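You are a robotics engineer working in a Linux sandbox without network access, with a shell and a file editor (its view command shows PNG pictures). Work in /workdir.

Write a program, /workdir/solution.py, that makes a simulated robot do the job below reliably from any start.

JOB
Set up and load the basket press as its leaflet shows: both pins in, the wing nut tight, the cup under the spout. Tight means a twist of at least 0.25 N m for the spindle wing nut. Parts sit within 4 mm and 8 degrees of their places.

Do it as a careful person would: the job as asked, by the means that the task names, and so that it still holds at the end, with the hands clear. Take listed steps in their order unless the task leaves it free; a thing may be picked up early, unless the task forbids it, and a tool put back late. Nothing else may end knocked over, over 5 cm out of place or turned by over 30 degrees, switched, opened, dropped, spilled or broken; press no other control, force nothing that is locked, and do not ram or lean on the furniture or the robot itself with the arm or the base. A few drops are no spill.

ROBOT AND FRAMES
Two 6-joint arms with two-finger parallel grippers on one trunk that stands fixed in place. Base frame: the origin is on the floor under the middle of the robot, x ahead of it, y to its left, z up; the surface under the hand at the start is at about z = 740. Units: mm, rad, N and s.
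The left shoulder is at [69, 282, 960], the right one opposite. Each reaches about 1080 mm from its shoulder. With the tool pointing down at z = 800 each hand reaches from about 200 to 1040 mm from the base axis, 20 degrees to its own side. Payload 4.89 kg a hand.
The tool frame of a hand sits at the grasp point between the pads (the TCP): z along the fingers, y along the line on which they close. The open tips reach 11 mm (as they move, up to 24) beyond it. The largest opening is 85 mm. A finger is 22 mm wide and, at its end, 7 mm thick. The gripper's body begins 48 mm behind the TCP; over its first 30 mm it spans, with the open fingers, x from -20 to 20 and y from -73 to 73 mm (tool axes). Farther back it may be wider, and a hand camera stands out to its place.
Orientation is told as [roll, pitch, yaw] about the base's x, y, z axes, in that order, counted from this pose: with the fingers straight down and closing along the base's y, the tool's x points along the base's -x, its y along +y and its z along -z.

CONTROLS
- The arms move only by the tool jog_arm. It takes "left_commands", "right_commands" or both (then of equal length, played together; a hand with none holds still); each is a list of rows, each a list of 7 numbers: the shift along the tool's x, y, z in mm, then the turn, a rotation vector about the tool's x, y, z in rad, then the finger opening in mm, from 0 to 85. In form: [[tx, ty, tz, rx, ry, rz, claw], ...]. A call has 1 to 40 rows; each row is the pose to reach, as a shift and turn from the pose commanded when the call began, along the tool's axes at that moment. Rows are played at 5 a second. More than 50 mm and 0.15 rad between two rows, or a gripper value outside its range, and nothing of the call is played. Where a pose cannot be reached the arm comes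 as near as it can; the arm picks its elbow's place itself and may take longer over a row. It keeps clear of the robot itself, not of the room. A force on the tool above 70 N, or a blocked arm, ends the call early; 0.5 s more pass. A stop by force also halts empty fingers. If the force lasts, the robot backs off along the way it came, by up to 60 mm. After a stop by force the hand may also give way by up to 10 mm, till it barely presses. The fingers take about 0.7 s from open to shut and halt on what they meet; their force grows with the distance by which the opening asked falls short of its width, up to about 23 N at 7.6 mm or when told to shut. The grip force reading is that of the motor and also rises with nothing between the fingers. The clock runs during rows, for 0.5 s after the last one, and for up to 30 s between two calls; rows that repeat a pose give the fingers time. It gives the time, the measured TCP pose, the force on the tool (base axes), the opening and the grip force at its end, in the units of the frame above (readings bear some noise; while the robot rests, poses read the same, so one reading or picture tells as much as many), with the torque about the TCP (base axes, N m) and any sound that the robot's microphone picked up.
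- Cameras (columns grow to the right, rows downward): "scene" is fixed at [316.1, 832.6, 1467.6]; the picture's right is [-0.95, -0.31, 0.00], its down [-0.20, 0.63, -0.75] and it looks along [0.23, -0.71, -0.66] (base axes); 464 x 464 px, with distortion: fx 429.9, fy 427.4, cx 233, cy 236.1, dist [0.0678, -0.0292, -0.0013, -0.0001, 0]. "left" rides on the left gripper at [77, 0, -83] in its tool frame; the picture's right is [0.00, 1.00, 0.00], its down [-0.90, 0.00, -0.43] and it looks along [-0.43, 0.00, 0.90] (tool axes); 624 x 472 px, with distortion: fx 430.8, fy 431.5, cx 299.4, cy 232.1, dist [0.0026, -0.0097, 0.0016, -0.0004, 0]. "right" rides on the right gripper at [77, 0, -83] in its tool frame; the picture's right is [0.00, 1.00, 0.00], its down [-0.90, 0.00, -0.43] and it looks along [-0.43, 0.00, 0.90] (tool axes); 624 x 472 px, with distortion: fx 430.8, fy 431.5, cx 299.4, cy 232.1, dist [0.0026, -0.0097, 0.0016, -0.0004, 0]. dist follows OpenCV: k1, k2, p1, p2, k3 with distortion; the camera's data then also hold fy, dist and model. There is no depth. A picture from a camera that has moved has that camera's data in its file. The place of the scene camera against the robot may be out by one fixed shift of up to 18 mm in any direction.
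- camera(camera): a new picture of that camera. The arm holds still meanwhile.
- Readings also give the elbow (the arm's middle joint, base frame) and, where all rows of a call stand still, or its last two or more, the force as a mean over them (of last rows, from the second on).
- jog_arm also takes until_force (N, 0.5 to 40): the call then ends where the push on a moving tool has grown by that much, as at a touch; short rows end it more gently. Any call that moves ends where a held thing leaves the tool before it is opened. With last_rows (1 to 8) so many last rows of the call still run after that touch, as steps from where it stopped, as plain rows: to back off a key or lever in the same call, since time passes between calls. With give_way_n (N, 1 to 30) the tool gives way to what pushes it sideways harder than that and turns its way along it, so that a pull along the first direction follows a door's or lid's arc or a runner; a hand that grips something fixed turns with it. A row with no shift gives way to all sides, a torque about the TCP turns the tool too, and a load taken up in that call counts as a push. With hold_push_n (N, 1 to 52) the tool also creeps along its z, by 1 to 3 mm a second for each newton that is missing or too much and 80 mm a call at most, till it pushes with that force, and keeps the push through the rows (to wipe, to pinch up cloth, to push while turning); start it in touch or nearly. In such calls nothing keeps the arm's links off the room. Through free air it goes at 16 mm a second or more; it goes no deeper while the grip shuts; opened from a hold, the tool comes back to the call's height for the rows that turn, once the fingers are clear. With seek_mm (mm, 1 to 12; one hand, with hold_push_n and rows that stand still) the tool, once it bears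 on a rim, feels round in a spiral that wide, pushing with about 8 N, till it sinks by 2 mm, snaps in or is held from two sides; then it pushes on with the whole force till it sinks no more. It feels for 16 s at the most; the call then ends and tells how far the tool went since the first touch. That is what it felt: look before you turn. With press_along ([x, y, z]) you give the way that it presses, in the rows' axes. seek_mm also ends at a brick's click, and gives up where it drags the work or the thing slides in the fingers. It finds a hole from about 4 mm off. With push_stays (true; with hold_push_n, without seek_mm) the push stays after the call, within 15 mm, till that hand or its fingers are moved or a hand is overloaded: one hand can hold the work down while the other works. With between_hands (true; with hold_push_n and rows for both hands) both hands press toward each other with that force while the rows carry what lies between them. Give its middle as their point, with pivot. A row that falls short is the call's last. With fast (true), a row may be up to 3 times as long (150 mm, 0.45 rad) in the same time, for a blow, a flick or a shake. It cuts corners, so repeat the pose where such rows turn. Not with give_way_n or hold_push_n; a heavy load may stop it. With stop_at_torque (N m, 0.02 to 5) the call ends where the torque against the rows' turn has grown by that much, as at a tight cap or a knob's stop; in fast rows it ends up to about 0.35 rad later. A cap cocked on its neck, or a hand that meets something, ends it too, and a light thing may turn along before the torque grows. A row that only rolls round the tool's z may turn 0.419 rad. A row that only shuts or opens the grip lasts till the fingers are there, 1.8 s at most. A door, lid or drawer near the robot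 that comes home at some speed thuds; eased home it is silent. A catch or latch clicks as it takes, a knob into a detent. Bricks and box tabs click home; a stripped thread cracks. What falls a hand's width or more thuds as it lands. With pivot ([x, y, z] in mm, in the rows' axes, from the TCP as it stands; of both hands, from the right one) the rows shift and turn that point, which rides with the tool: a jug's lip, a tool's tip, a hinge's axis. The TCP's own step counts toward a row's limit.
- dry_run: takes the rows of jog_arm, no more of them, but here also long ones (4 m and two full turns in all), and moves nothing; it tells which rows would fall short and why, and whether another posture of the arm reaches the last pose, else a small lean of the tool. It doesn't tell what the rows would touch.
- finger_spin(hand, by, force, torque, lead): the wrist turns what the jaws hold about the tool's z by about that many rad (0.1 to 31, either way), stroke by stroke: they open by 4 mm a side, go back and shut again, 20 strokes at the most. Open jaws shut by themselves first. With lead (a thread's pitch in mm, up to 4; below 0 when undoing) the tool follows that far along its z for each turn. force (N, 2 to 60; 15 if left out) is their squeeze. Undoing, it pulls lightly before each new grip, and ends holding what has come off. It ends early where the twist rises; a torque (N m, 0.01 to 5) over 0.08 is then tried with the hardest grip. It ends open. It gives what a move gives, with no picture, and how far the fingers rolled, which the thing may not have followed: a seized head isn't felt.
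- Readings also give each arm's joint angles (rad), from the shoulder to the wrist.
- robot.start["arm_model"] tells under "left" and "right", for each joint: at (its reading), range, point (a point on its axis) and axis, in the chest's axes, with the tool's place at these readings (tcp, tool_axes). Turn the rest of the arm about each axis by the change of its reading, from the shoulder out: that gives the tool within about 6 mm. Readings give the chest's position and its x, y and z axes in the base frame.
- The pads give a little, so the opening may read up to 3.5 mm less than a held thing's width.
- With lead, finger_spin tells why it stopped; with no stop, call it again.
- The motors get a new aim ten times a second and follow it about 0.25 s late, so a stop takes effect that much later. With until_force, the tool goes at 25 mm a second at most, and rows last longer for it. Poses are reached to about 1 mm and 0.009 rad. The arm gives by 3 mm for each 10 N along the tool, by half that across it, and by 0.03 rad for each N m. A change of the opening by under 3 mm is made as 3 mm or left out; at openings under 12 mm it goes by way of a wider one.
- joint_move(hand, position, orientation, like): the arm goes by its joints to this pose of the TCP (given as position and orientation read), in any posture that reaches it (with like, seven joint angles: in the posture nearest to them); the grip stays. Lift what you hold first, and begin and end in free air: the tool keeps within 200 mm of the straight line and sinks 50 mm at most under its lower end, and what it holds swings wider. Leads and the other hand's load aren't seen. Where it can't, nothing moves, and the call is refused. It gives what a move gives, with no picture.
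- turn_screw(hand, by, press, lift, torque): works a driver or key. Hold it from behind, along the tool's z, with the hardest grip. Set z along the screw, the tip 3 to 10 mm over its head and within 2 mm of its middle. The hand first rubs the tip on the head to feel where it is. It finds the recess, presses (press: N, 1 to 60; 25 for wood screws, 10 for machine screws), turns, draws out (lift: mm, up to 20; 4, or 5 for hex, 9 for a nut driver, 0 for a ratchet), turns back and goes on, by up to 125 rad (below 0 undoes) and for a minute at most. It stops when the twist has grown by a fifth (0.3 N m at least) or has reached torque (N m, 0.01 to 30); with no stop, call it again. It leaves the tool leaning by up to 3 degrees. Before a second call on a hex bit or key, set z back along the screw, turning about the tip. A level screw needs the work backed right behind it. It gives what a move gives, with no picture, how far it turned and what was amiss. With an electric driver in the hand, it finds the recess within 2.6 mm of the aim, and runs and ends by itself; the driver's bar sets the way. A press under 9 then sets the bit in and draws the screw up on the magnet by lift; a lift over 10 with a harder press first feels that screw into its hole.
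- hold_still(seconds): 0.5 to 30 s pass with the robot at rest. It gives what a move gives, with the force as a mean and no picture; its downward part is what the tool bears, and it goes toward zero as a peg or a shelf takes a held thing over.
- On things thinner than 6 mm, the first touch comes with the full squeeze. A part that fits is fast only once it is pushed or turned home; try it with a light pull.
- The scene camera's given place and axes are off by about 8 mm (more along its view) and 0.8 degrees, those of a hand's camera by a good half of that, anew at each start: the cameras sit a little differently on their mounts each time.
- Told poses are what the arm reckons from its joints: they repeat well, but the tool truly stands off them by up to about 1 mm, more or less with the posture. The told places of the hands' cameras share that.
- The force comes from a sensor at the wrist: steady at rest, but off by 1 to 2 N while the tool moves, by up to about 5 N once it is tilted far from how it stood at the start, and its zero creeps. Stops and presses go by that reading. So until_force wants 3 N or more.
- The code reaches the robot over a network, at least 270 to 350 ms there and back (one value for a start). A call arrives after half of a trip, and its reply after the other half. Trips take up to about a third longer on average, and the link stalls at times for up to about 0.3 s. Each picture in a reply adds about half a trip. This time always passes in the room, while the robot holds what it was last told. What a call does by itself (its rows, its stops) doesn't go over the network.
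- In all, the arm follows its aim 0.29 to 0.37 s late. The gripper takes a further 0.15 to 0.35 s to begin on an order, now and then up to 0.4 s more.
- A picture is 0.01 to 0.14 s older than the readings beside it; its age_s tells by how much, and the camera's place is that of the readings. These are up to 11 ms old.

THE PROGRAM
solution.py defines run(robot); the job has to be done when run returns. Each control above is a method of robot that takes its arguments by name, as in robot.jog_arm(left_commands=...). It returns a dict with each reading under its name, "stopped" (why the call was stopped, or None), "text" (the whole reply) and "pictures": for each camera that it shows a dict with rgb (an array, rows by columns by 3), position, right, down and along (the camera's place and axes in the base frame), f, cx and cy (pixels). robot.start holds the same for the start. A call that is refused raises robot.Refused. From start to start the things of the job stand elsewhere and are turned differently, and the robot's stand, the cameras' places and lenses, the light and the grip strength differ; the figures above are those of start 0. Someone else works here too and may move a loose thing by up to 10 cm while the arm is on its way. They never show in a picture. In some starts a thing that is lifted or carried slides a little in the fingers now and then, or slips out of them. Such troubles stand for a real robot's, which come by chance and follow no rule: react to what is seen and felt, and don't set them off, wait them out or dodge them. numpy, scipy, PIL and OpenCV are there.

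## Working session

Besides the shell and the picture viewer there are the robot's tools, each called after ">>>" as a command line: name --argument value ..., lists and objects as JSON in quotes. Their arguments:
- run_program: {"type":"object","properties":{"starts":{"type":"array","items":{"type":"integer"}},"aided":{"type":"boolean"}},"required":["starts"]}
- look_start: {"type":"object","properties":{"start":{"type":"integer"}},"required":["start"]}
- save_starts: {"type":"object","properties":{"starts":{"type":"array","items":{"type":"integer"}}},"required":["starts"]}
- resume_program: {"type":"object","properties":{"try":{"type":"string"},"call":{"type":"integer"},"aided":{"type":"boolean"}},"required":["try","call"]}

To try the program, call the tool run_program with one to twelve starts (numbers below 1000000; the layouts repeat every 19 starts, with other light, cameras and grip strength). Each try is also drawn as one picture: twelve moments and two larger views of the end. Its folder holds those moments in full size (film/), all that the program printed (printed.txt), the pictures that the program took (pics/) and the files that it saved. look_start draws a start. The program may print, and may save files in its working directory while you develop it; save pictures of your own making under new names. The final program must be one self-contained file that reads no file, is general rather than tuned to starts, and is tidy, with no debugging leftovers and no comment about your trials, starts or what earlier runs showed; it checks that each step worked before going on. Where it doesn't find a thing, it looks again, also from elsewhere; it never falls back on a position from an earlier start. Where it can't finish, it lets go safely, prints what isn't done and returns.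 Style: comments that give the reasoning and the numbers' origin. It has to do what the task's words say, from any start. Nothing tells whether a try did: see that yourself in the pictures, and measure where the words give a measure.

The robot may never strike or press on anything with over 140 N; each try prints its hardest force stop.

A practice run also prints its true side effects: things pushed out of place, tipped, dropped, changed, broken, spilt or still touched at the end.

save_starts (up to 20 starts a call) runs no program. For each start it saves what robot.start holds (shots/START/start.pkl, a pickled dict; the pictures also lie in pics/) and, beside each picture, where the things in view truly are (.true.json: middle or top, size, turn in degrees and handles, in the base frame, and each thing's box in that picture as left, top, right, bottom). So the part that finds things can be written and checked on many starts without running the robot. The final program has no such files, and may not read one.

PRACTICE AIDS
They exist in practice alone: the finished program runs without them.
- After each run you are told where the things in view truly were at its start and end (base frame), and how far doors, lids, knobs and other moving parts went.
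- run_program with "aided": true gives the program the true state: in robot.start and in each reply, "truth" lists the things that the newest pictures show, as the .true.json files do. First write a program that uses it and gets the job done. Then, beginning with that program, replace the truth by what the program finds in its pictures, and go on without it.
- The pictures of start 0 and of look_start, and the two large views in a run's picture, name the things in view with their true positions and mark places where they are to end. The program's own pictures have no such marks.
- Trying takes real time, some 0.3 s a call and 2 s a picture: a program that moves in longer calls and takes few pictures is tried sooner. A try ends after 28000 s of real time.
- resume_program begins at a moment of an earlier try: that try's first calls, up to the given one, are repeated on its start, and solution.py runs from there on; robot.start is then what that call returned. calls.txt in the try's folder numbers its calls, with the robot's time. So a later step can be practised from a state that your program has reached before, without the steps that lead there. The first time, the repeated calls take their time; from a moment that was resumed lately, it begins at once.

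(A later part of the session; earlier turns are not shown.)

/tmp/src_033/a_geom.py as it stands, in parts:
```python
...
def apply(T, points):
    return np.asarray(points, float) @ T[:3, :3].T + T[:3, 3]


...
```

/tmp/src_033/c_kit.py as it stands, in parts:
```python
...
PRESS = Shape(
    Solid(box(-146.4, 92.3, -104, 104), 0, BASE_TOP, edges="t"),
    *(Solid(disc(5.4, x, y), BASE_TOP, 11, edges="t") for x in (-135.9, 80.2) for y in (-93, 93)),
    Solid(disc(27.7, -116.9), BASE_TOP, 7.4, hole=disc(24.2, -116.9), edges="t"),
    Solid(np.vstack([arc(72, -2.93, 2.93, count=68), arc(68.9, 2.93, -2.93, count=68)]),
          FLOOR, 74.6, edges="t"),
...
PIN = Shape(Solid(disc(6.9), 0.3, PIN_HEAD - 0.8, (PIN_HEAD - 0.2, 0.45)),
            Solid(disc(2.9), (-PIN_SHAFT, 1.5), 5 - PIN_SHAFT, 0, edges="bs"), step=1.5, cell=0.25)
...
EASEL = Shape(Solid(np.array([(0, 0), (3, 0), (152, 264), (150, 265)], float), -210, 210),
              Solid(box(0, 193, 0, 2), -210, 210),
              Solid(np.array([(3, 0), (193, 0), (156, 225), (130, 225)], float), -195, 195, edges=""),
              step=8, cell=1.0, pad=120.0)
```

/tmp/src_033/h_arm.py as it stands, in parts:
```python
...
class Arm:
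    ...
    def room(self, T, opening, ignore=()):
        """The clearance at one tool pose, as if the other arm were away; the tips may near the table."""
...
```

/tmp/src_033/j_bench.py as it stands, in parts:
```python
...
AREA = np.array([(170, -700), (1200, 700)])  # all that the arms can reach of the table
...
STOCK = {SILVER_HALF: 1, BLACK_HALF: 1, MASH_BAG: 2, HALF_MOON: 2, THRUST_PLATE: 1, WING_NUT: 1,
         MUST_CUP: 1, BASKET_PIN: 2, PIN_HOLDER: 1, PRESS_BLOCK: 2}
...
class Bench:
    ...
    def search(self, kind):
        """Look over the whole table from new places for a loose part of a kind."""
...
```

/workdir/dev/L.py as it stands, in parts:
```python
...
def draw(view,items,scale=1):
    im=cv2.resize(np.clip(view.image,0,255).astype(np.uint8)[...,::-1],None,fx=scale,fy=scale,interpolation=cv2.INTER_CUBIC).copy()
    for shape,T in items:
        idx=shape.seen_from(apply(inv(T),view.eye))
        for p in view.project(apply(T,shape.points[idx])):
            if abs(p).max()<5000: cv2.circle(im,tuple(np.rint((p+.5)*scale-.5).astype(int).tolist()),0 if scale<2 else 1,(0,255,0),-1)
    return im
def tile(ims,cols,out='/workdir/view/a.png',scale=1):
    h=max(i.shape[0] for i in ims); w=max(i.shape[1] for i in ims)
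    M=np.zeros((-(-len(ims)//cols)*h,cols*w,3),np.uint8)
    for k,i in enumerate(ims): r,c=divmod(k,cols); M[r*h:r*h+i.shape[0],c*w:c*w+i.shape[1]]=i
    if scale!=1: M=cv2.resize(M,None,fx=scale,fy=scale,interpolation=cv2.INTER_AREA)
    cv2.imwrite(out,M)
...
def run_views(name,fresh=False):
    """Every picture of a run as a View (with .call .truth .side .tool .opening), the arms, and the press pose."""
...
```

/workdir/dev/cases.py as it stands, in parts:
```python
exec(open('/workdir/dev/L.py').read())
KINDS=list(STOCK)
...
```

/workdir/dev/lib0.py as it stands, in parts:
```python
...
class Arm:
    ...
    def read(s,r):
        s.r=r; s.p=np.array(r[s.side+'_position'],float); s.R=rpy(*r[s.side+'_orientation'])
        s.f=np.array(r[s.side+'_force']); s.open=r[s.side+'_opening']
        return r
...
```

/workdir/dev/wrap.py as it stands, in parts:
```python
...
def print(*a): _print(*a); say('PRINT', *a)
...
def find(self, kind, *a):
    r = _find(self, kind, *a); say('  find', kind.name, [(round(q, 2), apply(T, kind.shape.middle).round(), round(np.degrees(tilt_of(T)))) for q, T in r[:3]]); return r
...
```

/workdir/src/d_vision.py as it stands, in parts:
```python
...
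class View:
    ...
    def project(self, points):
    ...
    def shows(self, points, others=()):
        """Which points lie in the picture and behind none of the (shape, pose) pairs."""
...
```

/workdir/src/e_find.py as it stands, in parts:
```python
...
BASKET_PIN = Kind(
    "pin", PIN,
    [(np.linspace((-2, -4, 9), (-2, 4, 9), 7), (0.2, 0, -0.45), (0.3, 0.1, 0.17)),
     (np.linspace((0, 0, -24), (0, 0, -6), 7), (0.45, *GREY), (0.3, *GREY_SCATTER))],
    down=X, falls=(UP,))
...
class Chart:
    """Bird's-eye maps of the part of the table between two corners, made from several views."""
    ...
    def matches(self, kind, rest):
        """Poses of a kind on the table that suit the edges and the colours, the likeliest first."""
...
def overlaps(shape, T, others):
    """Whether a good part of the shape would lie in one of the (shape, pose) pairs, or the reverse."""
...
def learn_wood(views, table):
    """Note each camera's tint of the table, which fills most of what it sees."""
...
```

```bash
cd /workdir && cat > /tmp/a.py <<'E'
import pickle,collections
S=pickle.load(open('/workdir/dev/alltruth.pkl','rb'))
names=collections.defaultdict(list)
for n in S:
    for t in S[n].values(): names[t['name']].append((n,t['centre'],t['size'],t['foot_top_z'][1]-740))
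for k,v in names.items(): print(k,len(v),v[0][2],max(x[3] for x in v), sorted({x[0] for x in v}) if len(v)<15 else '')
E
python /tmp/a.py; cat src/b_shape.py | sed -n 1,150p | grep -n "def \|class " ; cat src/c_kit.py
```

```text
black-hooped basket half 19 [170.0, 68.0, 72.0] 72.0 
silver-hooped basket half 19 [170.0, 68.0, 72.0] 72.0 
basket pin 38 [14.0, 14.0, 50.0] 20.0 
mash bag 38 [100.0, 49.0, 52.0] 52.0 
half-moon board 38 [101.0, 50.0, 14.0] 14.0 
press block 38 [22.0, 74.0, 26.0] 26.0 
thrust plate 19 [68.0, 65.0, 22.0] 22.0 
must cup 19 [48.0, 48.0, 42.0] 42.0 
spindle wing nut 19 [60.0, 28.0, 24.0] 24.0 
siphon leaflet 19 [420.0, 193.0, 265.0] 265.0 
thrust collar 32 [19.0, 19.0, 9.0] 9.0 
press leaflet 19 [420.0, 193.0, 265.0] 265.0 
star nut 33 [32.0, 28.0, 20.0] 20.0 
pin block 19 [90.0, 36.0, 22.0] 22.0 
filter plate 10 [130.0, 52.0, 12.0] 12.0 [0, 1, 4, 6, 7, 10, 16, 18]
cork ring 15 [60.0, 60.0, 18.0] 18.0 
finial nut 2 [27.0, 27.0, 35.0] 35.0 [2, 15]
iron vine leaf 1 [74.0, 54.0, 12.0] 12.0 [2]
ring arm 1 [135.0, 66.0, 12.0] 12.0 [12]
pressure cover 1 [130.0, 52.0, 25.0] 25.0 [15]
4:def arc(radius, start, end, centre=(0, 0), count=12):
9:def disc(radius, x=0.0, y=0.0):
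14:def box(x0, x1, y0, y1):
18:def turned(outline, angle):
23:def inset(outline, by):
31:def batches(items, size):
36:class Solid:
43:    def __init__(self, outline, *levels, hole=None, edges="tbs"):
48:    def edge_rows(self, step):
52:        def add(starts, ends, face_a, face_b):
77:class Shape:
80:    def __init__(self, *solids, step=2.0, cell=0.5, pad=30.0, by_hue=False):
114:    def grounded(self, T):
118:    def distance(self, points):
127:    def hides(self, points, eye):
143:    def seen_from(self, eye):
# --------------------------------------------------------------------------------------
# The kit, in mm. The sizes were measured by fitting these shapes to close pictures.
# The press's frame lies on the table under the spindle, with x away from the spout.
# --------------------------------------------------------------------------------------
TABLE = 740.0  # the table's height in the base frame, as the task gives it
BASE_TOP, FLOOR, POST_TOP, SPINDLE_TOP = 6.0, 65.5, 111.5, 196.0
POST_Y, CUP_X, CUP_LEVEL = 77.0, -116.6, 8.0
HALF_HEIGHT, BAG_HEIGHT, BOARD_HEIGHT, BLOCK_HEIGHT, PLATE_HEIGHT = 72.0, 52.0, 14.0, 26.0, 22.0
BLACK_LUG_TOP, SILVER_LUG_TOP = 53.5, 61.0
PIN_SHAFT, PIN_HEAD = 32.0, 17.5
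RIM = FLOOR + HALF_HEIGHT

PRESS = Shape(
    Solid(box(-146.4, 92.3, -104, 104), 0, BASE_TOP, edges="t"),
    *(Solid(disc(5.4, x, y), BASE_TOP, 11, edges="t") for x in (-135.9, 80.2) for y in (-93, 93)),
    Solid(disc(27.7, -116.9), BASE_TOP, 7.4, hole=disc(24.2, -116.9), edges="t"),
    Solid(np.vstack([arc(72, -2.93, 2.93, count=68), arc(68.9, 2.93, -2.93, count=68)]),
          FLOOR, 74.6, edges="t"),
    Solid(disc(72), FLOOR - 3, FLOOR, edges=""),
    Solid(box(-101.6, -68, -14.6, 14.6), FLOOR - 3, 72, edges="t"),
    *(Solid(disc(7.5, 0, y), BASE_TOP, POST_TOP, hole=disc(3.35, 0, y), edges="ts")
      for y in (-POST_Y, POST_Y)),
    Solid(disc(6.9), FLOOR, SPINDLE_TOP - 4, (SPINDLE_TOP + 0.3, 1.8), edges="ts"),
    step=3.0)


def basket_half(lug_top):
    """Ten staves, two hoops, two lugs; x runs from the basket's axis to the middle stave gap."""
    staves = [Solid(turned(box(53.6, 58.9, -6.55, 6.55), (k - 4.5) * np.pi / 10), 0, 71.6, edges="ts")
              for k in range(10)]
    hoop = np.vstack([arc(60.3, -1.53, 1.53, count=40), arc(58.6, 1.53, -1.53, count=40)])
    lugs = [Solid(disc(8.1, 0, y), lug_top - 6.7, lug_top, hole=disc(3.45, 0, y), edges="tb")
            for y in (-POST_Y, POST_Y)]
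    return Shape(*staves, Solid(hoop, 10.4, 24.4, edges="tb"), Solid(hoop, 47.3, 61.3, edges="tb"), *lugs)


def mirrored(half_outline):
    """A whole outline from its half with y >= 0."""
    upper = np.array(half_outline, float)
    return np.vstack([upper[:-1], upper[:0:-1] * (1, -1)])


# The cloth shines grey toward its outline, so that only the hue shows where a bag ends.
BAG = Shape(Solid(
    mirrored([(50, 0), (49.2, 8.3), (47, 16.8), (43.4, 24.8), (38, 32.2), (31.3, 39), (23.2, 44.1), (15.4, 46.6),
              (8.7, 46.8), (4.3, 43.4), (2.1, 37.1), (1.2, 28), (0.7, 19), (1.4, 12.8), (4.4, 7.7), (7.4, 3.7),
              (8.4, 0)]),
    (0, 8), (3, 4), (9, 0.9), 22, (41, 0.6), (46.5, 2.6), (50, 5.3), (BAG_HEIGHT, 8)), step=3.0, by_hue=True)
BOARD = Shape(Solid(np.vstack([arc(50.2, -1.553, 1.553, count=40), arc(8.6, 1.466, -1.466, count=10)]),
                    0, BOARD_HEIGHT))
BLOCK = Shape(Solid(box(-36.2, 36.2, -10.4, 10.4), 0.3, BLOCK_HEIGHT - 0.3))
PLATE = Shape(Solid(disc(33.9), 0, 8.2, hole=disc(7.9), edges="tb"),
              Solid(disc(16), 8.2, PLATE_HEIGHT, hole=disc(7.9)))
NUT = Shape(Solid(disc(14.2), 0, 22, hole=disc(7.4)),
            Solid(box(13.3, 29.6, -3.8, 3.8), 4.7, 22.8), Solid(box(-29.6, -13.3, -3.8, 3.8), 4.7, 22.8))
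CUP = Shape(Solid(disc(24), (0, 2.8), (14, 1.9), (28, 0.9), 41.5, hole=disc(22.5)))
PIN = Shape(Solid(disc(6.9), 0.3, PIN_HEAD - 0.8, (PIN_HEAD - 0.2, 0.45)),
            Solid(disc(2.9), (-PIN_SHAFT, 1.5), 5 - PIN_SHAFT, 0, edges="bs"), step=1.5, cell=0.25)
PIN_BLOCK = Shape(Solid(box(-45, 0, -18, 18), 0, 22, hole=disc(3.8, -25), edges="t"),
                  Solid(box(0, 45, -18, 18), 0, 22, hole=disc(3.8, 25), edges="t"))
# A leaflet's easel, drawn lying on its side: a panel that leans back by 30 degrees, a foot
# plate, and the room between them, where its struts stand.
EASEL = Shape(Solid(np.array([(0, 0), (3, 0), (152, 264), (150, 265)], float), -210, 210),
              Solid(box(0, 193, 0, 2), -210, 210),
              Solid(np.array([(3, 0), (193, 0), (156, 225), (130, 225)], float), -195, 195, edges=""),
              step=8, cell=1.0, pad=120.0)
```

```bash
cd /workdir && cat > /tmp/a.py <<'E'
exec(open('/workdir/dev/L.py').read())
import re
best={}
for d in sorted(glob.glob('/workdir/runs/03[235]_start*/state0.pkl')+glob.glob('/workdir/runs/02[89]_start*/state0.pkl')+glob.glob('/workdir/runs/03[01]_start*/state0.pkl')):
    S=pickle.load(open(d,'rb'))
    if S['plan'][0].shape[1]>400: best[int(re.search(r'start(\d+)',d)[1])%19]=d
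print({k:v.split('/')[-2] for k,v in sorted(best.items())})
ims=[]
for k,d in sorted(best.items()):
    S=pickle.load(open(d,'rb')); places,room=S['plan']
    odd=ndimage.distance_transform_edt(room==0)*4
    im=np.zeros((*room.shape,3),np.uint8); im[room>0]=(120,150,190); im[odd>40]=(0,0,255)
    for kk,T,m,p in S['things']:
        sh=PRESS if kk=='P' else EASEL if kk=='E' else list(STOCK)[kk].shape
        c=np.rint((apply(T,sh.points)[:,:2]-places[0,0,:2])/4).astype(int); c=c[(c>=0).all(1)&(c<room.shape).all(1)]
        im[c[:,0],c[:,1]]=(0,255,0)
    im=np.ascontiguousarray(im[::-1,::-1]); cv2.putText(im,str(k),(5,20),0,0.7,(255,255,255),2); ims.append(im)
tile(ims,4,scale=0.8)
V,arms,P,s=run_views('035_start113')
v={x.call:x for x in V}
from scipy.optimize import least_squares
obs=[(v[65],(514,300)),(v[53],(478,103))]
r=least_squares(lambda p: np.concatenate([w.project(p[None])[0]-u for w,u in obs]),np.array([640,690,880.]));print(r.x,r.fun)
E
python /tmp/a.py
```

```text
{0: '035_start114', 1: '035_start115', 2: '035_start116', 3: '035_start117', 4: '035_start118', 5: '035_start119', 6: '035_start120', 7: '035_start121', 8: '035_start122', 9: '033_start104', 12: '033_start107', 14: '033_start109', 16: '035_start111', 17: '035_start112', 18: '035_start113'}
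[594.27 698.76 866.5 ] [ 0.15 -0.08 -0.18 -0.07]
```

View /workdir/view/a.png

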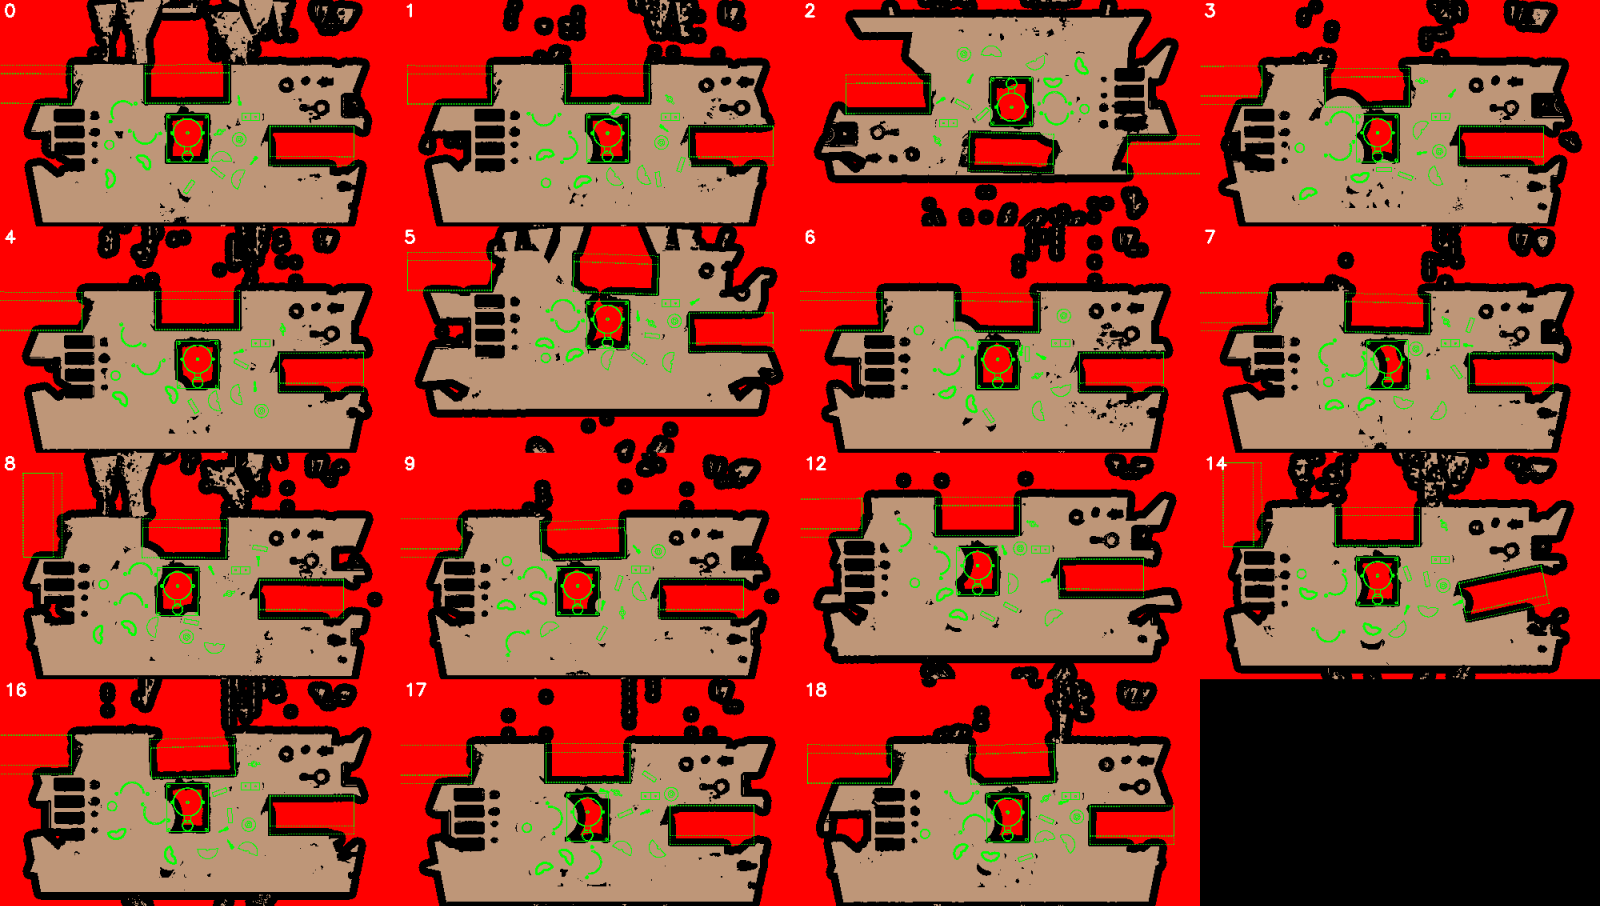

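```bash
cd /workdir && cat > /tmp/a.py <<'E'
exec(open('/workdir/dev/L.py').read())
V,arms,P,s=run_views('035_start113')
S=pickle.load(open('/workdir/runs/035_start113/state0.pkl','rb'))
E=[(EASEL,T) for k,T,m,p in S['things'] if k=='E']; others=[(PRESS,P)]+E
pt=np.array([736,-82,750.]); ims=[]
for v in V[:22]+[v for v in V if 148<v.call<176]:
    if v.shows(pt[None],[])[0]:
        u=np.rint(v.project(pt[None])[0]).astype(int); im=cv2.copyMakeBorder(draw(v,[]),60,60,60,60,0)
        r=int(np.clip(45*430/np.linalg.norm(v.eye-pt),20,60))
        c=cv2.resize(im[u[1]+60-r:u[1]+60+r,u[0]+60-r:u[0]+60+r],(200,200),interpolation=cv2.INTER_CUBIC)
        cv2.putText(c,f'{v.call} {v.shows(pt[None],others)[0]}',(3,15),0,0.5,(0,255,0),1); ims.append(c)
tile(ims,7)
ch=Chart(V[:22],*AREA,740,E)
kinds=list(STOCK); bulk=others+[(kinds[k].shape,T) for k,T,m,p in S['things'] if not isinstance(k,str)]
for q,T in ch.find(BASKET_PIN,bulk,BASKET_PIN.rests,6): print(round(q,2),apply(T,PIN.middle))
M=ch.matches(BASKET_PIN,BASKET_PIN.rests[0])
print([(i,apply(T,PIN.middle).round(),overlaps(PIN,T,bulk)) for i,T in enumerate(M) if np.linalg.norm(apply(T,PIN.middle)-pt)<25])
E
python /tmp/a.py; grep "find pin" runs/035_start113/trace.txt | head -5 | cut -c1-250
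```

```text
0.27 [634.97 660.45 764.65]
0.26 [ 873.85 -514.04  746.9 ]
0.26 [634.86 642.25 764.65]
0.24 [ 881.01 -615.94  764.65]
0.18 [628.64 648.43 764.65]
0.18 [ 690.76 -344.43  746.9 ]
0.18 [723.17 622.79 746.9 ]
0.17 [752.48 570.25 746.9 ]
0.14 [715.89 489.95 764.65]
0.12 [719.8  600.96 764.65]
[(30, array([737., -83., 747.]), False)]
[49 144s] find pin [((0.49), ([ 685., -320., 747.]), 90), ((0.26), ([ 874., -514., 747.]), 90), ((0.18), ([723., 623., 747.]), 90)]
[49 144s] find pin block [((0.62), ([ 715., -355., 751.]), 0), ((0.21), ([ 733., -383., 751.]), 0), ((0.18), ([ 883., -537., 751.]), 0)]
[49 144s] find pin [((0.27), ([635., 660., 765.]), 180), ((0.26), ([ 874., -514., 747.]), 90), ((0.24), ([635., 640., 765.]), 180)]
[168 500s] find pin [((0.34), ([615., 654., 747.]), 90), ((0.33), ([635., 676., 747.]), 90), ((0.32), ([ 495., -135., 765.]), 180)]
```

View /workdir/view/a.png

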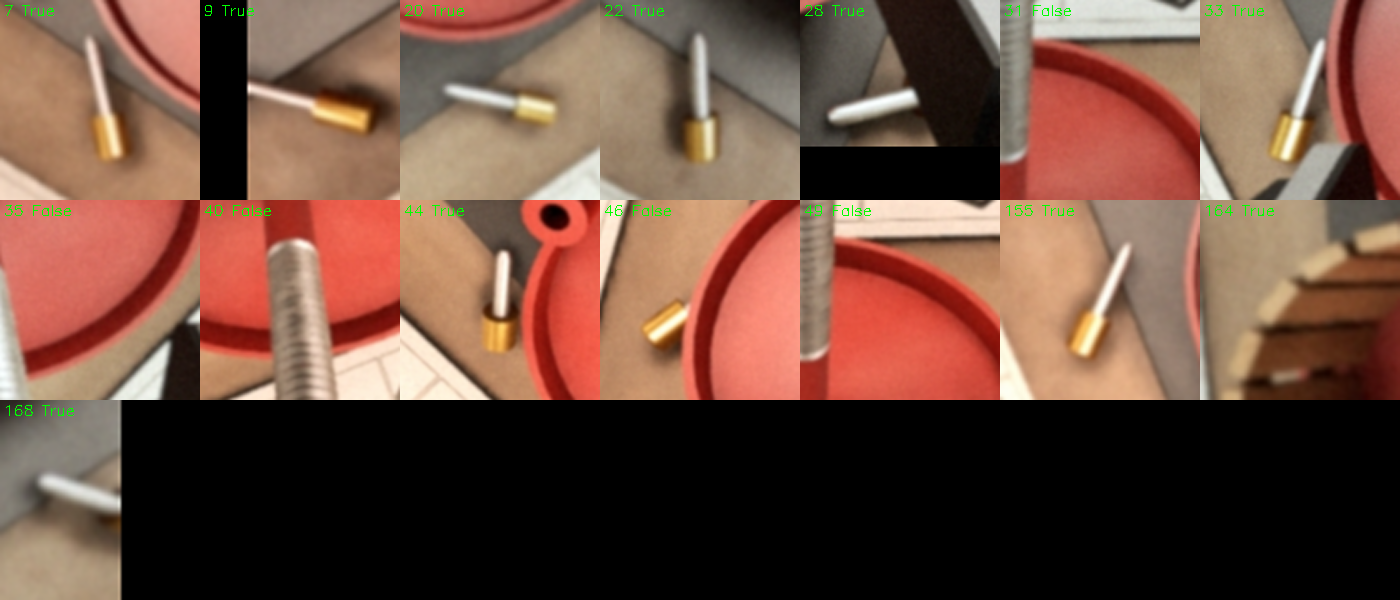

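```bash
cd /workdir && sed -n 1,260p src/d_vision.py
```

```text
# --------------------------------------------------------------------------------------
# Seeing: a shape's pose is fitted to the edges in pictures.
# --------------------------------------------------------------------------------------
EDGE_FLOOR = 4.0  # grey levels per pixel: a weaker slope is grain or a soft shadow
HUE_WEIGHTS = (50, 0, 150)  # turn a tint into about as many grey levels


def tint(colour):
    """Brightness, redness and blueness as logarithms, so that light and cast only add to them."""
    red, green, blue = np.moveaxis(np.log(np.maximum(colour, 0) + 8.0), -1, 0)
    return np.stack([(red + green + blue) / 3, red - green, blue - green], -1)


class Lens:
    """What a hand's told poses are off by, and how its camera sees the table.

    offset: how the camera truly sits on its mount. zeros: what each joint's reading is off by.
    """

    def __init__(self):
        self.offset, self.zeros, self.wood = np.eye(4), np.zeros(6), np.zeros(3)

    def correction(self, screws):
        """From told to true poses, in a posture whose joints move the hand by these screws."""
        twist = screws @ self.zeros
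        return pose(twist[:3], twist[3:])


class View:
    """A picture, its camera, and the robot's own parts that stand in it."""
    SHADES = 64  # per grey level: many views are kept, and so they fit into 16 bits

    def __init__(self, picture, lens, screws, blockers=()):
        self.lens, self.screws, self.blockers = lens, screws, list(blockers)
        self.news = 1.0  # or per pixel, how far it differs from an older view
        self.shades = np.int16(cv2.GaussianBlur(np.float32(picture["rgb"]) * self.SHADES, (0, 0), 0.7))
        self.size = np.array(self.shades.shape[1::-1])
        self.focal = np.array([picture["f"], picture.get("fy", picture["f"])], float)
        self.centre = np.array([picture["cx"], picture["cy"]], float)
        self.bend = np.array(picture.get("dist", np.zeros(5)), float)
        u, _, vt = np.linalg.svd(np.array([picture[axis] for axis in ("right", "down", "along")], float).T)
        self.told = np.eye(4)
        self.told[:3, :3], self.told[:3, 3] = u @ vt, picture["position"]

    @property
    def image(self):
        return np.float32(self.shades) / self.SHADES

    @property
    def pose(self):
        return self.lens.correction(self.screws) @ self.told @ self.lens.offset

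    @property
    def eye(self):
        return self.pose[:3, 3]

    def coarser(self, times):
        """This view with pixels that are so many times as wide."""
        view = copy.copy(self)
        view.shades = cv2.resize(self.shades, None, fx=1 / times, fy=1 / times, interpolation=cv2.INTER_AREA)
        view.size = np.array(view.shades.shape[1::-1])
        view.focal, view.centre = self.focal / times, (self.centre + 0.5) / times - 0.5
        return view

    def project(self, points):
        local = apply(inv(self.pose), points)
        depth = np.maximum(local[..., 2], 1e-3)
        x, y = local[..., 0] / depth, local[..., 1] / depth
        r2 = np.minimum(x * x + y * y, 1.5)  # the lens model folds back far outside the picture
        k1, k2, p1, p2, k3 = self.bend
        radial = 1 + r2 * (k1 + r2 * (k2 + r2 * k3))
        inside = r2 < 1.5
        bent = np.stack([x * radial + inside * (2 * p1 * x * y + p2 * (r2 + 2 * x * x)),
                         y * radial + inside * (p1 * (r2 + 2 * y * y) + 2 * p2 * x * y)], -1)
        return bent * self.focal + self.centre

    def on_plane(self, pixels, z):
        """Where the sight lines of pixels come down to the height z."""
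        xy = (pixels - self.centre) / self.focal
        r2 = (xy ** 2).sum(-1, keepdims=True)  # a hand's lens bends so little that it is undone to first order
        way = np.insert(xy / (1 + r2 * (self.bend[0] + r2 * self.bend[1])), 2, 1, axis=-1) @ self.pose[:3, :3].T
        return self.eye + way * ((z - self.eye[2]) / np.minimum(way[..., 2], -0.05))[..., None]

    def frames(self, pixels, border=3):
        return ((pixels > border) & (pixels < self.size - 1 - border)).all(-1)

    def shows(self, points, others=()):
        """Which points lie in the picture and behind none of the (shape, pose) pairs."""
        shown = self.frames(self.project(points))
        for shape, T in self.blockers + list(others):
            if shown.any():
                back = inv(T)
                shown[shown] = ~shape.hides(apply(back, points[shown]), apply(back, self.eye))
        return shown

    def open_pixels(self, others=()):
        """A mask of the picture without its border, the fingers and the given (shape, pose) pairs."""
        mask = np.pad(np.ones(self.size[::-1] - 2, np.uint8), 1)
        for shape, T in self.blockers + list(others):
            for solid in shape.solids:
                corners = apply(T, solid.corners[::len(solid.corners) // 150 + 1])
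                rods = np.linspace(corners[:, None], corners[None], 5).reshape(-1, 3)
                ahead = rods[apply(inv(self.pose), rods)[:, 2] > 10]
                if len(ahead):
                    pixels = np.clip(self.project(ahead), -2e4, 2e4).astype(np.int32)
                    cv2.fillConvexPoly(mask, cv2.convexHull(pixels), 0)
        return cv2.erode(mask, np.ones((7, 7), np.uint8))

    def tints(self, points):
        """The tints at rows of points, against the table's."""
        return tint(self.sample(self.project(points))) - self.lens.wood

    def sample(self, pixels):
        shades = cv2.remap(self.shades, np.float32(pixels), None, cv2.INTER_CUBIC, borderMode=cv2.BORDER_REPLICATE)
        return np.float32(shades) / self.SHADES


class Edges:
    """A shape's edge points in one view, with the picture's slope across each of them."""
    STEP = 0.5  # pixels

    def __init__(self, view, shape, T, reach, others=()):
        index = shape.seen_from(apply(inv(T), view.eye))
        index = index[::len(index) // 900 + 1]
        points = apply(T, shape.points[index])
        pixels = view.project(points)
        along = view.project(points + shape.along[index] @ T[:3, :3].T) - pixels
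        camera = view.pose
        local = apply(inv(camera), points)
        scale = view.focal[0] / np.maximum(local[:, 2], 1)
        # An edge that points at the camera says nothing.
        keep = view.shows(points, others) & (np.linalg.norm(along, axis=1) > 0.2 * scale)
        self.points, self.count = points[keep], int(keep.sum())
        pixels, along, local = pixels[keep], unit(along[keep]), local[keep]
        across = along[:, ::-1] * (1, -1)
        # How many pixels the edge moves across itself for 1 mm along each base axis.
        lean = -(across * local[:, :2]).sum(1) / local[:, 2]
        self.pull = np.c_[across, lean] @ camera[:3, :3].T * scale[keep, None]
        self.offsets = np.arange(-reach, reach + self.STEP / 2, self.STEP)
        self.slope = np.zeros((self.count, len(self.offsets)))
        if self.count:
            spots = np.arange(-reach - self.STEP, reach + 1.5 * self.STEP, self.STEP)
            line = pixels[:, None] + across[:, None] * spots[:, None]
            colours = sum(view.sample(line + k * along[:, None]) for k in (-1, 0, 1)) / 3
            if shape.by_hue:
                colours = tint(colours) * HUE_WEIGHTS
            self.slope = np.linalg.norm(colours[:, 2:] - colours[:, :-2], axis=2)
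        self.peaks = np.zeros(self.slope.shape, bool)
        middle = self.slope[:, 1:-1]
        self.peaks[:, 1:-1] = (middle >= self.slope[:, :-2]) & (middle > self.slope[:, 2:]) & (middle > EDGE_FLOOR)
        self.strength = self.peaks * self.slope ** 2 / (self.slope ** 2 + (2.5 * EDGE_FLOOR) ** 2)

    def jacobian(self, frame):
        """Pixels across each edge per shift and turn of the shape along the axes of a frame."""
        return np.hstack([self.pull @ frame[:3, :3],
                          np.cross(self.points - frame[:3, 3], self.pull) @ frame[:3, :3]])

    def nearest(self, width):
        """Offset (pixels) and strength of the likeliest edge at each point."""
        best = (self.strength * np.exp(-0.5 * (self.offsets / width) ** 2)).argmax(1)
        k, rows = np.clip(best, 1, len(self.offsets) - 2), np.arange(self.count)
        a, b, c = (self.slope[rows, k + i] for i in (-1, 0, 1))
        fine = np.clip(0.5 * (a - c) / np.minimum(a - 2 * b + c, -1e-6), -1, 1)
        return self.offsets[k] + fine * self.STEP, self.strength[rows, best]


def nudged(T, frame, twist):
    """The pose shifted and turned along the axes of a frame."""
    return frame @ pose(twist[:3], twist[3:]) @ inv(frame) @ T


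def robust_solve(jacobian, offsets, weights, width, spread, drift=0.0):
    """Least squares that ignores offsets far over width; spread and drift are the prior."""
    step = np.zeros(jacobian.shape[1])
    for _ in range(6):
        # Neighbouring points share their errors, so each counts a quarter.
        w = 0.25 * weights / (1 + ((offsets - jacobian @ step) / width) ** 2) ** 2
        step = np.linalg.solve(jacobian.T @ (jacobian * w[:, None]) + np.diag(spread ** -2.0),
                               jacobian.T @ (w * offsets) - drift / spread ** 2)
    return step


def coarse_search(edges, frame, spread):
    """The twist within about two spreads that lays most of the shape on edges."""
    jacobian = np.vstack([e.jacobian(frame) for e in edges])
    strength = np.vstack([e.strength for e in edges])
    thin = len(jacobian) // 400 + 1
    jacobian, strength = jacobian[::thin], strength[::thin]
    rng, rows = np.random.default_rng(0), np.arange(len(jacobian))
    tries = np.zeros((1, 6))
    for scatter, blur in ((1.0, 2.5), (0.4, 2.0), (0.2, 1.3), (0.08, 0.9)):
        soft = ndimage.gaussian_filter1d(strength, blur / Edges.STEP, axis=1, mode="constant")
        soft = np.minimum(soft * 2.5 * blur / Edges.STEP, 1)
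        soft[:, [0, -1]] = 0
        tries = np.vstack([tries, tries[rng.integers(len(tries), size=2000)]
                           + rng.normal(size=(2000, 6)) * spread * scatter])
        cells = np.rint((tries @ jacobian.T - edges[0].offsets[0]) / Edges.STEP).astype(int)
        scores = soft[rows, np.clip(cells, 0, soft.shape[1] - 1)].mean(1)
        tries = tries[np.argsort(0.002 * ((tries / spread) ** 2).sum(1) - scores)[:25]]
    return tries[0]


def fit(shape, guess, views, spread, others=(), axes=None):
    """The shape's pose near a guess, and the share of its edges that the pictures bear out.

    spread: how far off the guess may be (3 x mm, 3 x rad) along the axes of the pose
    `axes`, or else along the base's axes through the shape's middle.
    """
    spread = np.array(spread, float)
    frame = pose(apply(guess, shape.middle)) if axes is None else axes
    if shape.by_hue:  # hue is grainy and cloth is lumpy: a pixel need not be finer than 0.9 mm
        views = [view.coarser(max(1.0, 0.9 * view.focal[0] / np.linalg.norm(view.eye - frame[:3, 3]))) for view in views]
    edges = [Edges(view, shape, guess, 1, others) for view in views]
    views = [view for view, e in zip(views, edges) if e.count >= 12]
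    if not views:
        return guess, 0.0
    swing = np.concatenate([np.linalg.norm(e.jacobian(frame) * spread, axis=1) for e in edges if e.count])
    reach = float(np.clip(np.ceil(2.5 * np.percentile(swing, 80)), 4, 45))
    twist = coarse_search([Edges(view, shape, guess, reach, others) for view in views], frame, spread)
    for reach in (4, 3, 2.5, 2.5):
        edges = [Edges(view, shape, nudged(guess, frame, twist), reach, others) for view in views]
        offsets, weights = np.hstack([e.nearest(reach / 2) for e in edges])
        twist = twist + robust_solve(np.vstack([e.jacobian(frame) for e in edges]), offsets, weights,
                                     reach / 2.5, spread, twist)
    support = (weights * np.exp(-0.5 * offsets ** 2)).sum() / max(len(offsets), 12)
    return nudged(guess, frame, twist), float(support)


def calibrate(press, views, doubts):
    """Fit the press's pose and each hand's errors together; returns the pose and its support.

    Each view is first matched on its own, as far as doubt mm away. That finds the right edges
    even while the camera is still far off.
    """
    lenses = list(dict.fromkeys(view.lens for view in views))
    # The press stands level on the table. A camera is off by some 5 mm and half a degree, and
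    # a joint by the 1.5 mrad that make a millimetre at the tool.
    spread = np.array([50, 50, 0.3, 1e-5, 1e-5, 1] + ([5, 5, 8] + [0.01] * 3 + [0.0015] * 6) * len(lenses))
    for doubt in doubts:
        frame, blocks, found = pose(apply(press, PRESS.middle)), [], []
        for view in views:
            seen = fit(PRESS, press, [view], [doubt] * 3 + [doubt / 600] * 3)[0] if doubt else press
            edges, slip = Edges(view, PRESS, seen, 2.5), inv(frame) @ seen @ inv(press) @ frame
            block = np.zeros((edges.count, len(spread)))
            block[:, :6] = edges.jacobian(frame)
            column = 6 + 12 * lenses.index(view.lens)
            block[:, column:column + 12] = -np.c_[edges.jacobian(view.pose), edges.jacobian(np.eye(4)) @ view.screws]
            offsets, weights = edges.nearest(1.25)
            blocks.append(block)
            found.append((offsets + block[:, :6] @ twist_of(slip), weights * np.exp(-0.5 * offsets ** 2)))
        offsets, weights = np.hstack(found)
        drift = np.concatenate([(0, 0, press[2, 3] - TABLE, 0, 0, 0)]
                               + [np.r_[twist_of(lens.offset), lens.zeros] for lens in lenses])
        step = robust_solve(np.vstack(blocks), offsets, weights, 1.5 + 1.5 * doubt, spread, drift)
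        press = nudged(press, frame, step[:6])
        for lens, change in zip(lenses, step[6:].reshape(-1, 12)):
            lens.offset, lens.zeros = lens.offset @ pose(change[:3], change[3:6]), lens.zeros + change[6:]
    return press, float(weights.sum() / max(len(weights), 12))
```

```bash
cd /workdir && cat > /tmp/a.py <<'E'
exec(open('/workdir/dev/L.py').read())
V,arms,P,s=run_views('035_start113')
learn_wood(V[:12],740)
S=pickle.load(open('/workdir/runs/035_start113/state0.pkl','rb'))
E=[(EASEL,T) for k,T,m,p in S['things'] if k=='E']; others=[(PRESS,P)]+E
kinds=list(STOCK); bulk=others+[(kinds[k].shape,T) for k,T,m,p in S['things'] if not isinstance(k,str)]
pt=np.array([736,-82,750.])
for occ in (others,bulk):
    ch=Chart(V[:22],*AREA,740,occ)
    for q,T in ch.find(BASKET_PIN,bulk,BASKET_PIN.rests,6)[:5]: print(round(q,2),apply(T,PIN.middle))
    M=ch.matches(BASKET_PIN,BASKET_PIN.rests[0])
    print([(i,apply(T,PIN.middle).round(),overlaps(PIN,T,bulk)) for i,T in enumerate(M) if np.linalg.norm(apply(T,PIN.middle)-pt)<25])
E
python /tmp/a.py
```

```text
0.42 [735.44 -82.87 746.9 ]
0.27 [634.97 660.45 764.65]
0.26 [ 873.85 -514.04  746.9 ]
0.24 [ 881.01 -615.94  764.65]
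0.18 [628.64 648.43 764.65]
[(2, array([737., -84., 747.]), False), (10, array([740., -78., 747.]), False), (20, array([749., -71., 747.]), False), (33, array([744., -72., 747.]), False), (75, array([737., -83., 747.]), False), (273, array([741., -86., 747.]), False)]
0.42 [735.44 -82.87 746.9 ]
0.27 [634.97 660.45 764.65]
0.26 [ 873.85 -514.04  746.9 ]
0.24 [ 881.01 -615.94  764.65]
0.18 [628.64 648.43 764.65]
[(0, array([737., -84., 747.]), False), (5, array([740., -78., 747.]), False), (15, array([749., -71., 747.]), False), (28, array([744., -72., 747.]), False), (68, array([737., -83., 747.]), False), (225, array([741., -86., 747.]), False)]
```

```bash
cd /workdir && grep -v "\] fit\|\] find\|\] climb" runs/035_start114/trace.txt | cut -c1-200 | awk '/===== 6/{p=1} p' | grep -v "see_again" | head -70
```

```text
[220 635s] ===== 6 back board real 888s
[220 635s] choose back board: bring at [ 518. -110. 747.] left w48 cost 0.47 lean 12 G [25. 27.65 25.38] [ 120.95 -120.95 12.71] (2.1s)
[226 652s] jog_arm left 8 {} [517.7 -81.9 841.1] F [-0.2 0. -0.5] T [ 0. -0.04 0. ] op 35.2 1.0 stopped in row 8 (left hand): the held thing left the tool; the comman
[226 652s] PRINT back board: the half-moon board slipped out of the fingers
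[245 717s] identify half-moon board q 0.79 [ 513.38 -110.03 746.39] tilt 0 (3.6s)
[245 717s] examine half-moon board [ 513.89 -109.43 747.1 ] missing 0 last [ 487.86 -109.89 739.35] [ 0.13 -0.09 -0.28] ERR [ 0.4 -0. -0.6] TRUE [513.0, -110.0, 747.0] yaw -90.0 tilt 0 (5.8s)
[245 717s] review [ 517.26 -109.6 821.48] (11.0s)
[245 717s] choose back board: bring at [ 410. -186. 747.] right w48 cost 0.47 lean 12 G [25. 27.65 25.38] [ 120.95 -120.95 12.71] (2.1s)
[252 743s] see_hold [ 409.57 -185.91 835.92] slide [ 1.03 -0.94 0.29] [-0.06 -0.72 -0.06] ERR [-0.4 0.1 -1.1] TRUE [410.0, -186.0, 837.0] yaw -22.0 tilt 0 (0.1s)
[252 743s] take opening 47.2 squeeze 40.3 force [ 0.1 0.6 -0.3] (0.3s)
[254 749s] see_hold [659.76 59.69 961.48] slide [ 1.37 -0.4 0.64] [-0.19 -0.25 0.36] ERR [-0.2 -0.3 -0.5] TRUE [660.0, 60.0, 962.0] yaw -90.0 tilt 1 (0.1s)
[257 755s] see_hold [660.18 58.44 889.85] slide [2.09 0.92 1. ] [-0.57 -1.5 1.38] ERR [ 0.2 5.4 -0.2] TRUE [660.0, 53.0, 890.0] yaw -103.0 tilt 1 (0.1s)
[259 758s] seat back board True (0.0s)
[263 764s] measure back board [0.68 0.18 0.04] [ -0.02 0.01 -10.96] err 4.7mm 11.0deg ERR [-0.1 0.5 -0.3] TRUE [661.0, 55.0, 865.0] yaw -101.0 tilt 0 (0.7s)
[268 785s] measure back board [0.72 0.11 0.18] [ -0.01 -0.1 -11.19] err 4.8mm 11.2deg ERR [-0.1 0.3 -0.1] TRUE [661.0, 55.0, 865.0] yaw -101.0 tilt 0 (1.6s)
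[268 785s] sits back board False (2.8s)
[270 798s] jog_arm left 19 {'until_force': 4} [666.1 57.3 896.6] F [-0.5 0.4 0.9] T [-0.05 -0.06 0.03] op 0.0 30.7 stopped in row 19 (left hand): the force on the tool changed by as muc
[272 804s] slide left shift [-0.29 6.34 -0. ] lean 0 (0.1s)
[274 806s] measure back board [ 2.78 1.87 -2.59] [ 1.24 -5.35 -10.94] err 3.5mm 12.2deg ERR [ 1.2 0.1 -0.6] TRUE [661.0, 57.0, 865.0] yaw -101.0 tilt 0 (0.7s)
[278 817s] measure back board [ 2.7 2.07 -2.5 ] [ 1.46 -5.24 -11.07] err 3.3mm 12.3deg ERR [ 1.1 0.2 -0.6] TRUE [661.0, 57.0, 865.0] yaw -101.0 tilt 0 (1.3s)
[278 817s] sits back board False (2.3s)
[280 831s] jog_arm left 19 {'until_force': 4} [666.9 58.2 896.6] F [-0.5 0. 0.4] T [ 0. -0.08 0.01] op 0.0 30.6 stopped in row 19 (left hand): the force on the tool changed by as muc
[282 837s] slide left shift [-2.13 4.32 0. ] lean 0 (0.1s)
[284 839s] measure back board [ 2.79 2.14 -2.64] [ 1.71 -5.21 -10.99] err 3.3mm 12.3deg ERR [ 1.2 0.3 -0.8] TRUE [661.0, 57.0, 865.0] yaw -101.0 tilt 0 (0.7s)
[288 849s] measure back board [ 2.74 2.21 -2.53] [ 1.9 -5.13 -10.97] err 3.3mm 12.3deg ERR [ 1.2 0.3 -0.7] TRUE [661.0, 57.0, 865.0] yaw -101.0 tilt 0 (1.3s)
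[288 849s] sits back board False (2.2s)
[290 864s] jog_arm left 19 {'until_force': 4} [667. 58. 896.6] F [-0.4 0.2 0.4] T [-0.02 -0.05 0.02] op 0.0 31.4 stopped in row 19 (left hand): the force on the tool changed by as muc
[292 869s] slide left shift [-2.23 4.17 0. ] lean 0 (0.1s)
[294 871s] measure back board [ 2.8 2.17 -2.45] [ 2.14 -5.08 -10.85] err 3.3mm 12.2deg ERR [ 1.3 0.3 -0.7] TRUE [661.0, 57.0, 865.0] yaw -101.0 tilt 0 (0.6s)
[298 882s] measure back board [ 2.7 2.22 -2.27] [ 1.88 -5.12 -10.87] err 3.2mm 12.2deg ERR [ 1.2 0.4 -0.4] TRUE [661.0, 57.0, 865.0] yaw -101.0 tilt 0 (1.3s)
[298 882s] sits back board False (2.1s)
[299 885s] ===== 7 front board real 1125s
[299 885s] choose front board: bring at [ 513. -110. 746.] left w48 cost 0.47 lean 12 G [ 25. -27.65 25.38] [-120.95 -120.95 -12.71] (1.0s)
[306 901s] see_hold [ 514. -109.76 836.49] slide [0.79 0.46 0.65] [-0.54 -1.22 -0.11] ERR [-0. 0.2 0.5] TRUE [514.0, -110.0, 836.0] yaw -90.0 tilt 0 (0.1s)
[306 901s] take opening 47.2 squeeze 40.8 force [-0.4 0.4 -0.6] (0.2s)
[307 904s] jog_arm left 28 {} [548.7 -92.1 906.2] F [-0.6 -0.1 -0.5] T [ 0.02 -0.07 0. ] op 9.6 1.9 stopped in row 7 (left hand): the held thing left the tool; the comman heard: thud
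[307 904s] PRINT front board: the half-moon board slipped out of the fingers
[327 974s] identify half-moon board q 0.62 [485.85 -92.46 763.71] tilt 47 (3.1s)
[327 974s] examine half-moon board [485.76 -92.64 763.13] missing 0 last [497.25 -87.57 740.33] [ -63.55 -10.74 -146.42] ERR [-0.1 0.5 -0.3] TRUE [486.0, -93.0, 764.0] yaw -69.0 tilt 133 (5.0s)
[327 974s] review [533.45 -69.68 884.04] (9.7s)
[332 996s] measure back board [ 1.46 2.14 -0. ] [ 0.16 -0.56 -10.99] err 2.9mm 11.0deg ERR [ 0.6 0.4 -0.1] TRUE [661.0, 57.0, 865.0] yaw -101.0 tilt 0 (1.2s)
[334 1009s] jog_arm left 19 {'until_force': 4} [666.3 58.3 896.7] F [-0.2 -0.3 1. ] T [ 0.02 -0.01 0.02] op 0.0 30.2 stopped in row 19 (left hand): the force on the tool changed by as muc
[336 1014s] slide left shift [-1.4 4.16 -0. ] lean 0 (0.1s)
[338 1017s] measure back board [ 2.96 1.82 -2.9 ] [ 0.08 -5.53 -10.9 ] err 3.4mm 12.2deg ERR [ 1.4 0.2 -0.8] TRUE [661.0, 57.0, 865.0] yaw -101.0 tilt 0 (0.7s)
[342 1027s] measure back board [ 2.91 1.69 -2.83] [ -0.17 -5.54 -10.91] err 3.5mm 12.2deg ERR [ 1.3 0.1 -0.7] TRUE [661.0, 57.0, 865.0] yaw -101.0 tilt 0 (1.4s)
[342 1027s] sits back board False (2.4s)
[344 1042s] jog_arm left 19 {'until_force': 4} [667.1 58.8 896.6] F [0. 0. 0.9] T [-0.02 -0.01 0.02] op 0.0 31.4 stopped in row 19 (left hand): the force on the tool changed by as muc
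[346 1047s] slide left shift [-2.37 4.36 0. ] lean 0 (0.2s)
[348 1050s] measure back board [ 2.85 1.99 -2.69] [ 0.09 -5.56 -10.88] err 3.2mm 12.2deg ERR [ 1.3 0.4 -0.6] TRUE [661.0, 57.0, 865.0] yaw -101.0 tilt 0 (0.7s)
[352 1060s] measure back board [ 2.77 1.77 -2.9 ] [ 0.35 -5.48 -10.9 ] err 3.4mm 12.2deg ERR [ 1.2 0.1 -0.9] TRUE [661.0, 57.0, 865.0] yaw -101.0 tilt 0 (1.5s)
[352 1060s] sits back board False (2.5s)
[354 1074s] jog_arm left 19 {'until_force': 4} [667.7 58.5 896.6] F [-0.6 -0.2 0.7] T [ 0.01 -0.09 0.01] op 0.0 30.4 stopped in row 19 (left hand): the force on the tool changed by as muc
[356 1080s] slide left shift [-2.2 4.38 0. ] lean 0 (0.2s)
[358 1082s] measure back board [ 2.97 1.98 -2.99] [ 0.62 -5.5 -10.8 ] err 3.4mm 12.1deg ERR [ 1.4 0.4 -0.9] TRUE [661.0, 57.0, 865.0] yaw -101.0 tilt 0 (0.8s)
[362 1093s] measure back board [ 2.84 1.83 -3.01] [ 0.86 -5.47 -10.8 ] err 3.5mm 12.1deg ERR [ 1.3 0.2 -1. ] TRUE [661.0, 57.0, 865.0] yaw -101.0 tilt 0 (1.4s)
[362 1093s] sits back board False (2.5s)
[362 1093s] PRINT front board: no grasp was found for the half-moon board
[374 1136s] review [485.85 -92.46 763.71] (2.1s)
[378 1148s] measure back board [1.36 2.04 0.57] [ 0.98 0.15 -10.8 ] err 3.0mm 10.8deg ERR [0.6 0.3 0.1] TRUE [661.0, 57.0, 865.0] yaw -101.0 tilt 0 (1.0s)
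[380 1159s] jog_arm left 19 {'until_force': 4} [666.2 58.9 896.6] F [-0.2 0. 0.2] T [ 0. -0.05 0.01] op 0.0 31.1 stopped in row 19 (left hand): the force on the tool changed by as muc
[382 1165s] slide left shift [-1.38 4.29 -0. ] lean 0 (0.1s)
[384 1167s] measure back board [ 2.78 1.9 -2.55] [ 1.21 -5.27 -10.62] err 3.3mm 11.9deg ERR [ 1.2 0.3 -0.6] TRUE [661.0, 57.0, 865.0] yaw -101.0 tilt 0 (0.6s)
[388 1177s] measure back board [ 2.58 2.03 -2.19] [ 1.52 -5.14 -10.67] err 3.2mm 11.9deg ERR [ 1.1 0.3 -0.3] TRUE [661.0, 57.0, 865.0] yaw -101.0 tilt 0 (1.3s)
[388 1177s] sits back board False (2.1s)
[390 1191s] jog_arm left 19 {'until_force': 4} [667.3 58.8 896.8] F [0.2 0.2 1.1] T [-0.02 0.03 0. ] op 0.0 30.8 stopped in row 19 (left hand): the force on the tool changed by as muc
[392 1197s] slide left shift [-2.06 4.19 0. ] lean 0 (0.1s)
[394 1199s] measure back board [ 2.84 2.13 -2.13] [ 1.76 -5.12 -10.6 ] err 3.2mm 11.9deg ERR [ 1.3 0.4 -0.3] TRUE [661.0, 57.0, 865.0] yaw -101.0 tilt 0 (0.6s)
[398 1210s] measure back board [ 2.7 2.21 -1.97] [ 1.98 -4.99 -10.62] err 3.1mm 11.9deg ERR [ 1.2 0.5 -0.2] TRUE [661.0, 57.0, 865.0] yaw -101.0 tilt 0 (1.2s)
[398 1210s] sits back board False (1.9s)
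[400 1223s] jog_arm left 19 {'until_force': 4} [667.6 58.9 896.6] F [-0.3 -0.1 0.4] T [ 0.02 -0.04 0.02] op 0.0 31.4 stopped in row 19 (left hand): the force on the tool changed by as muc
```

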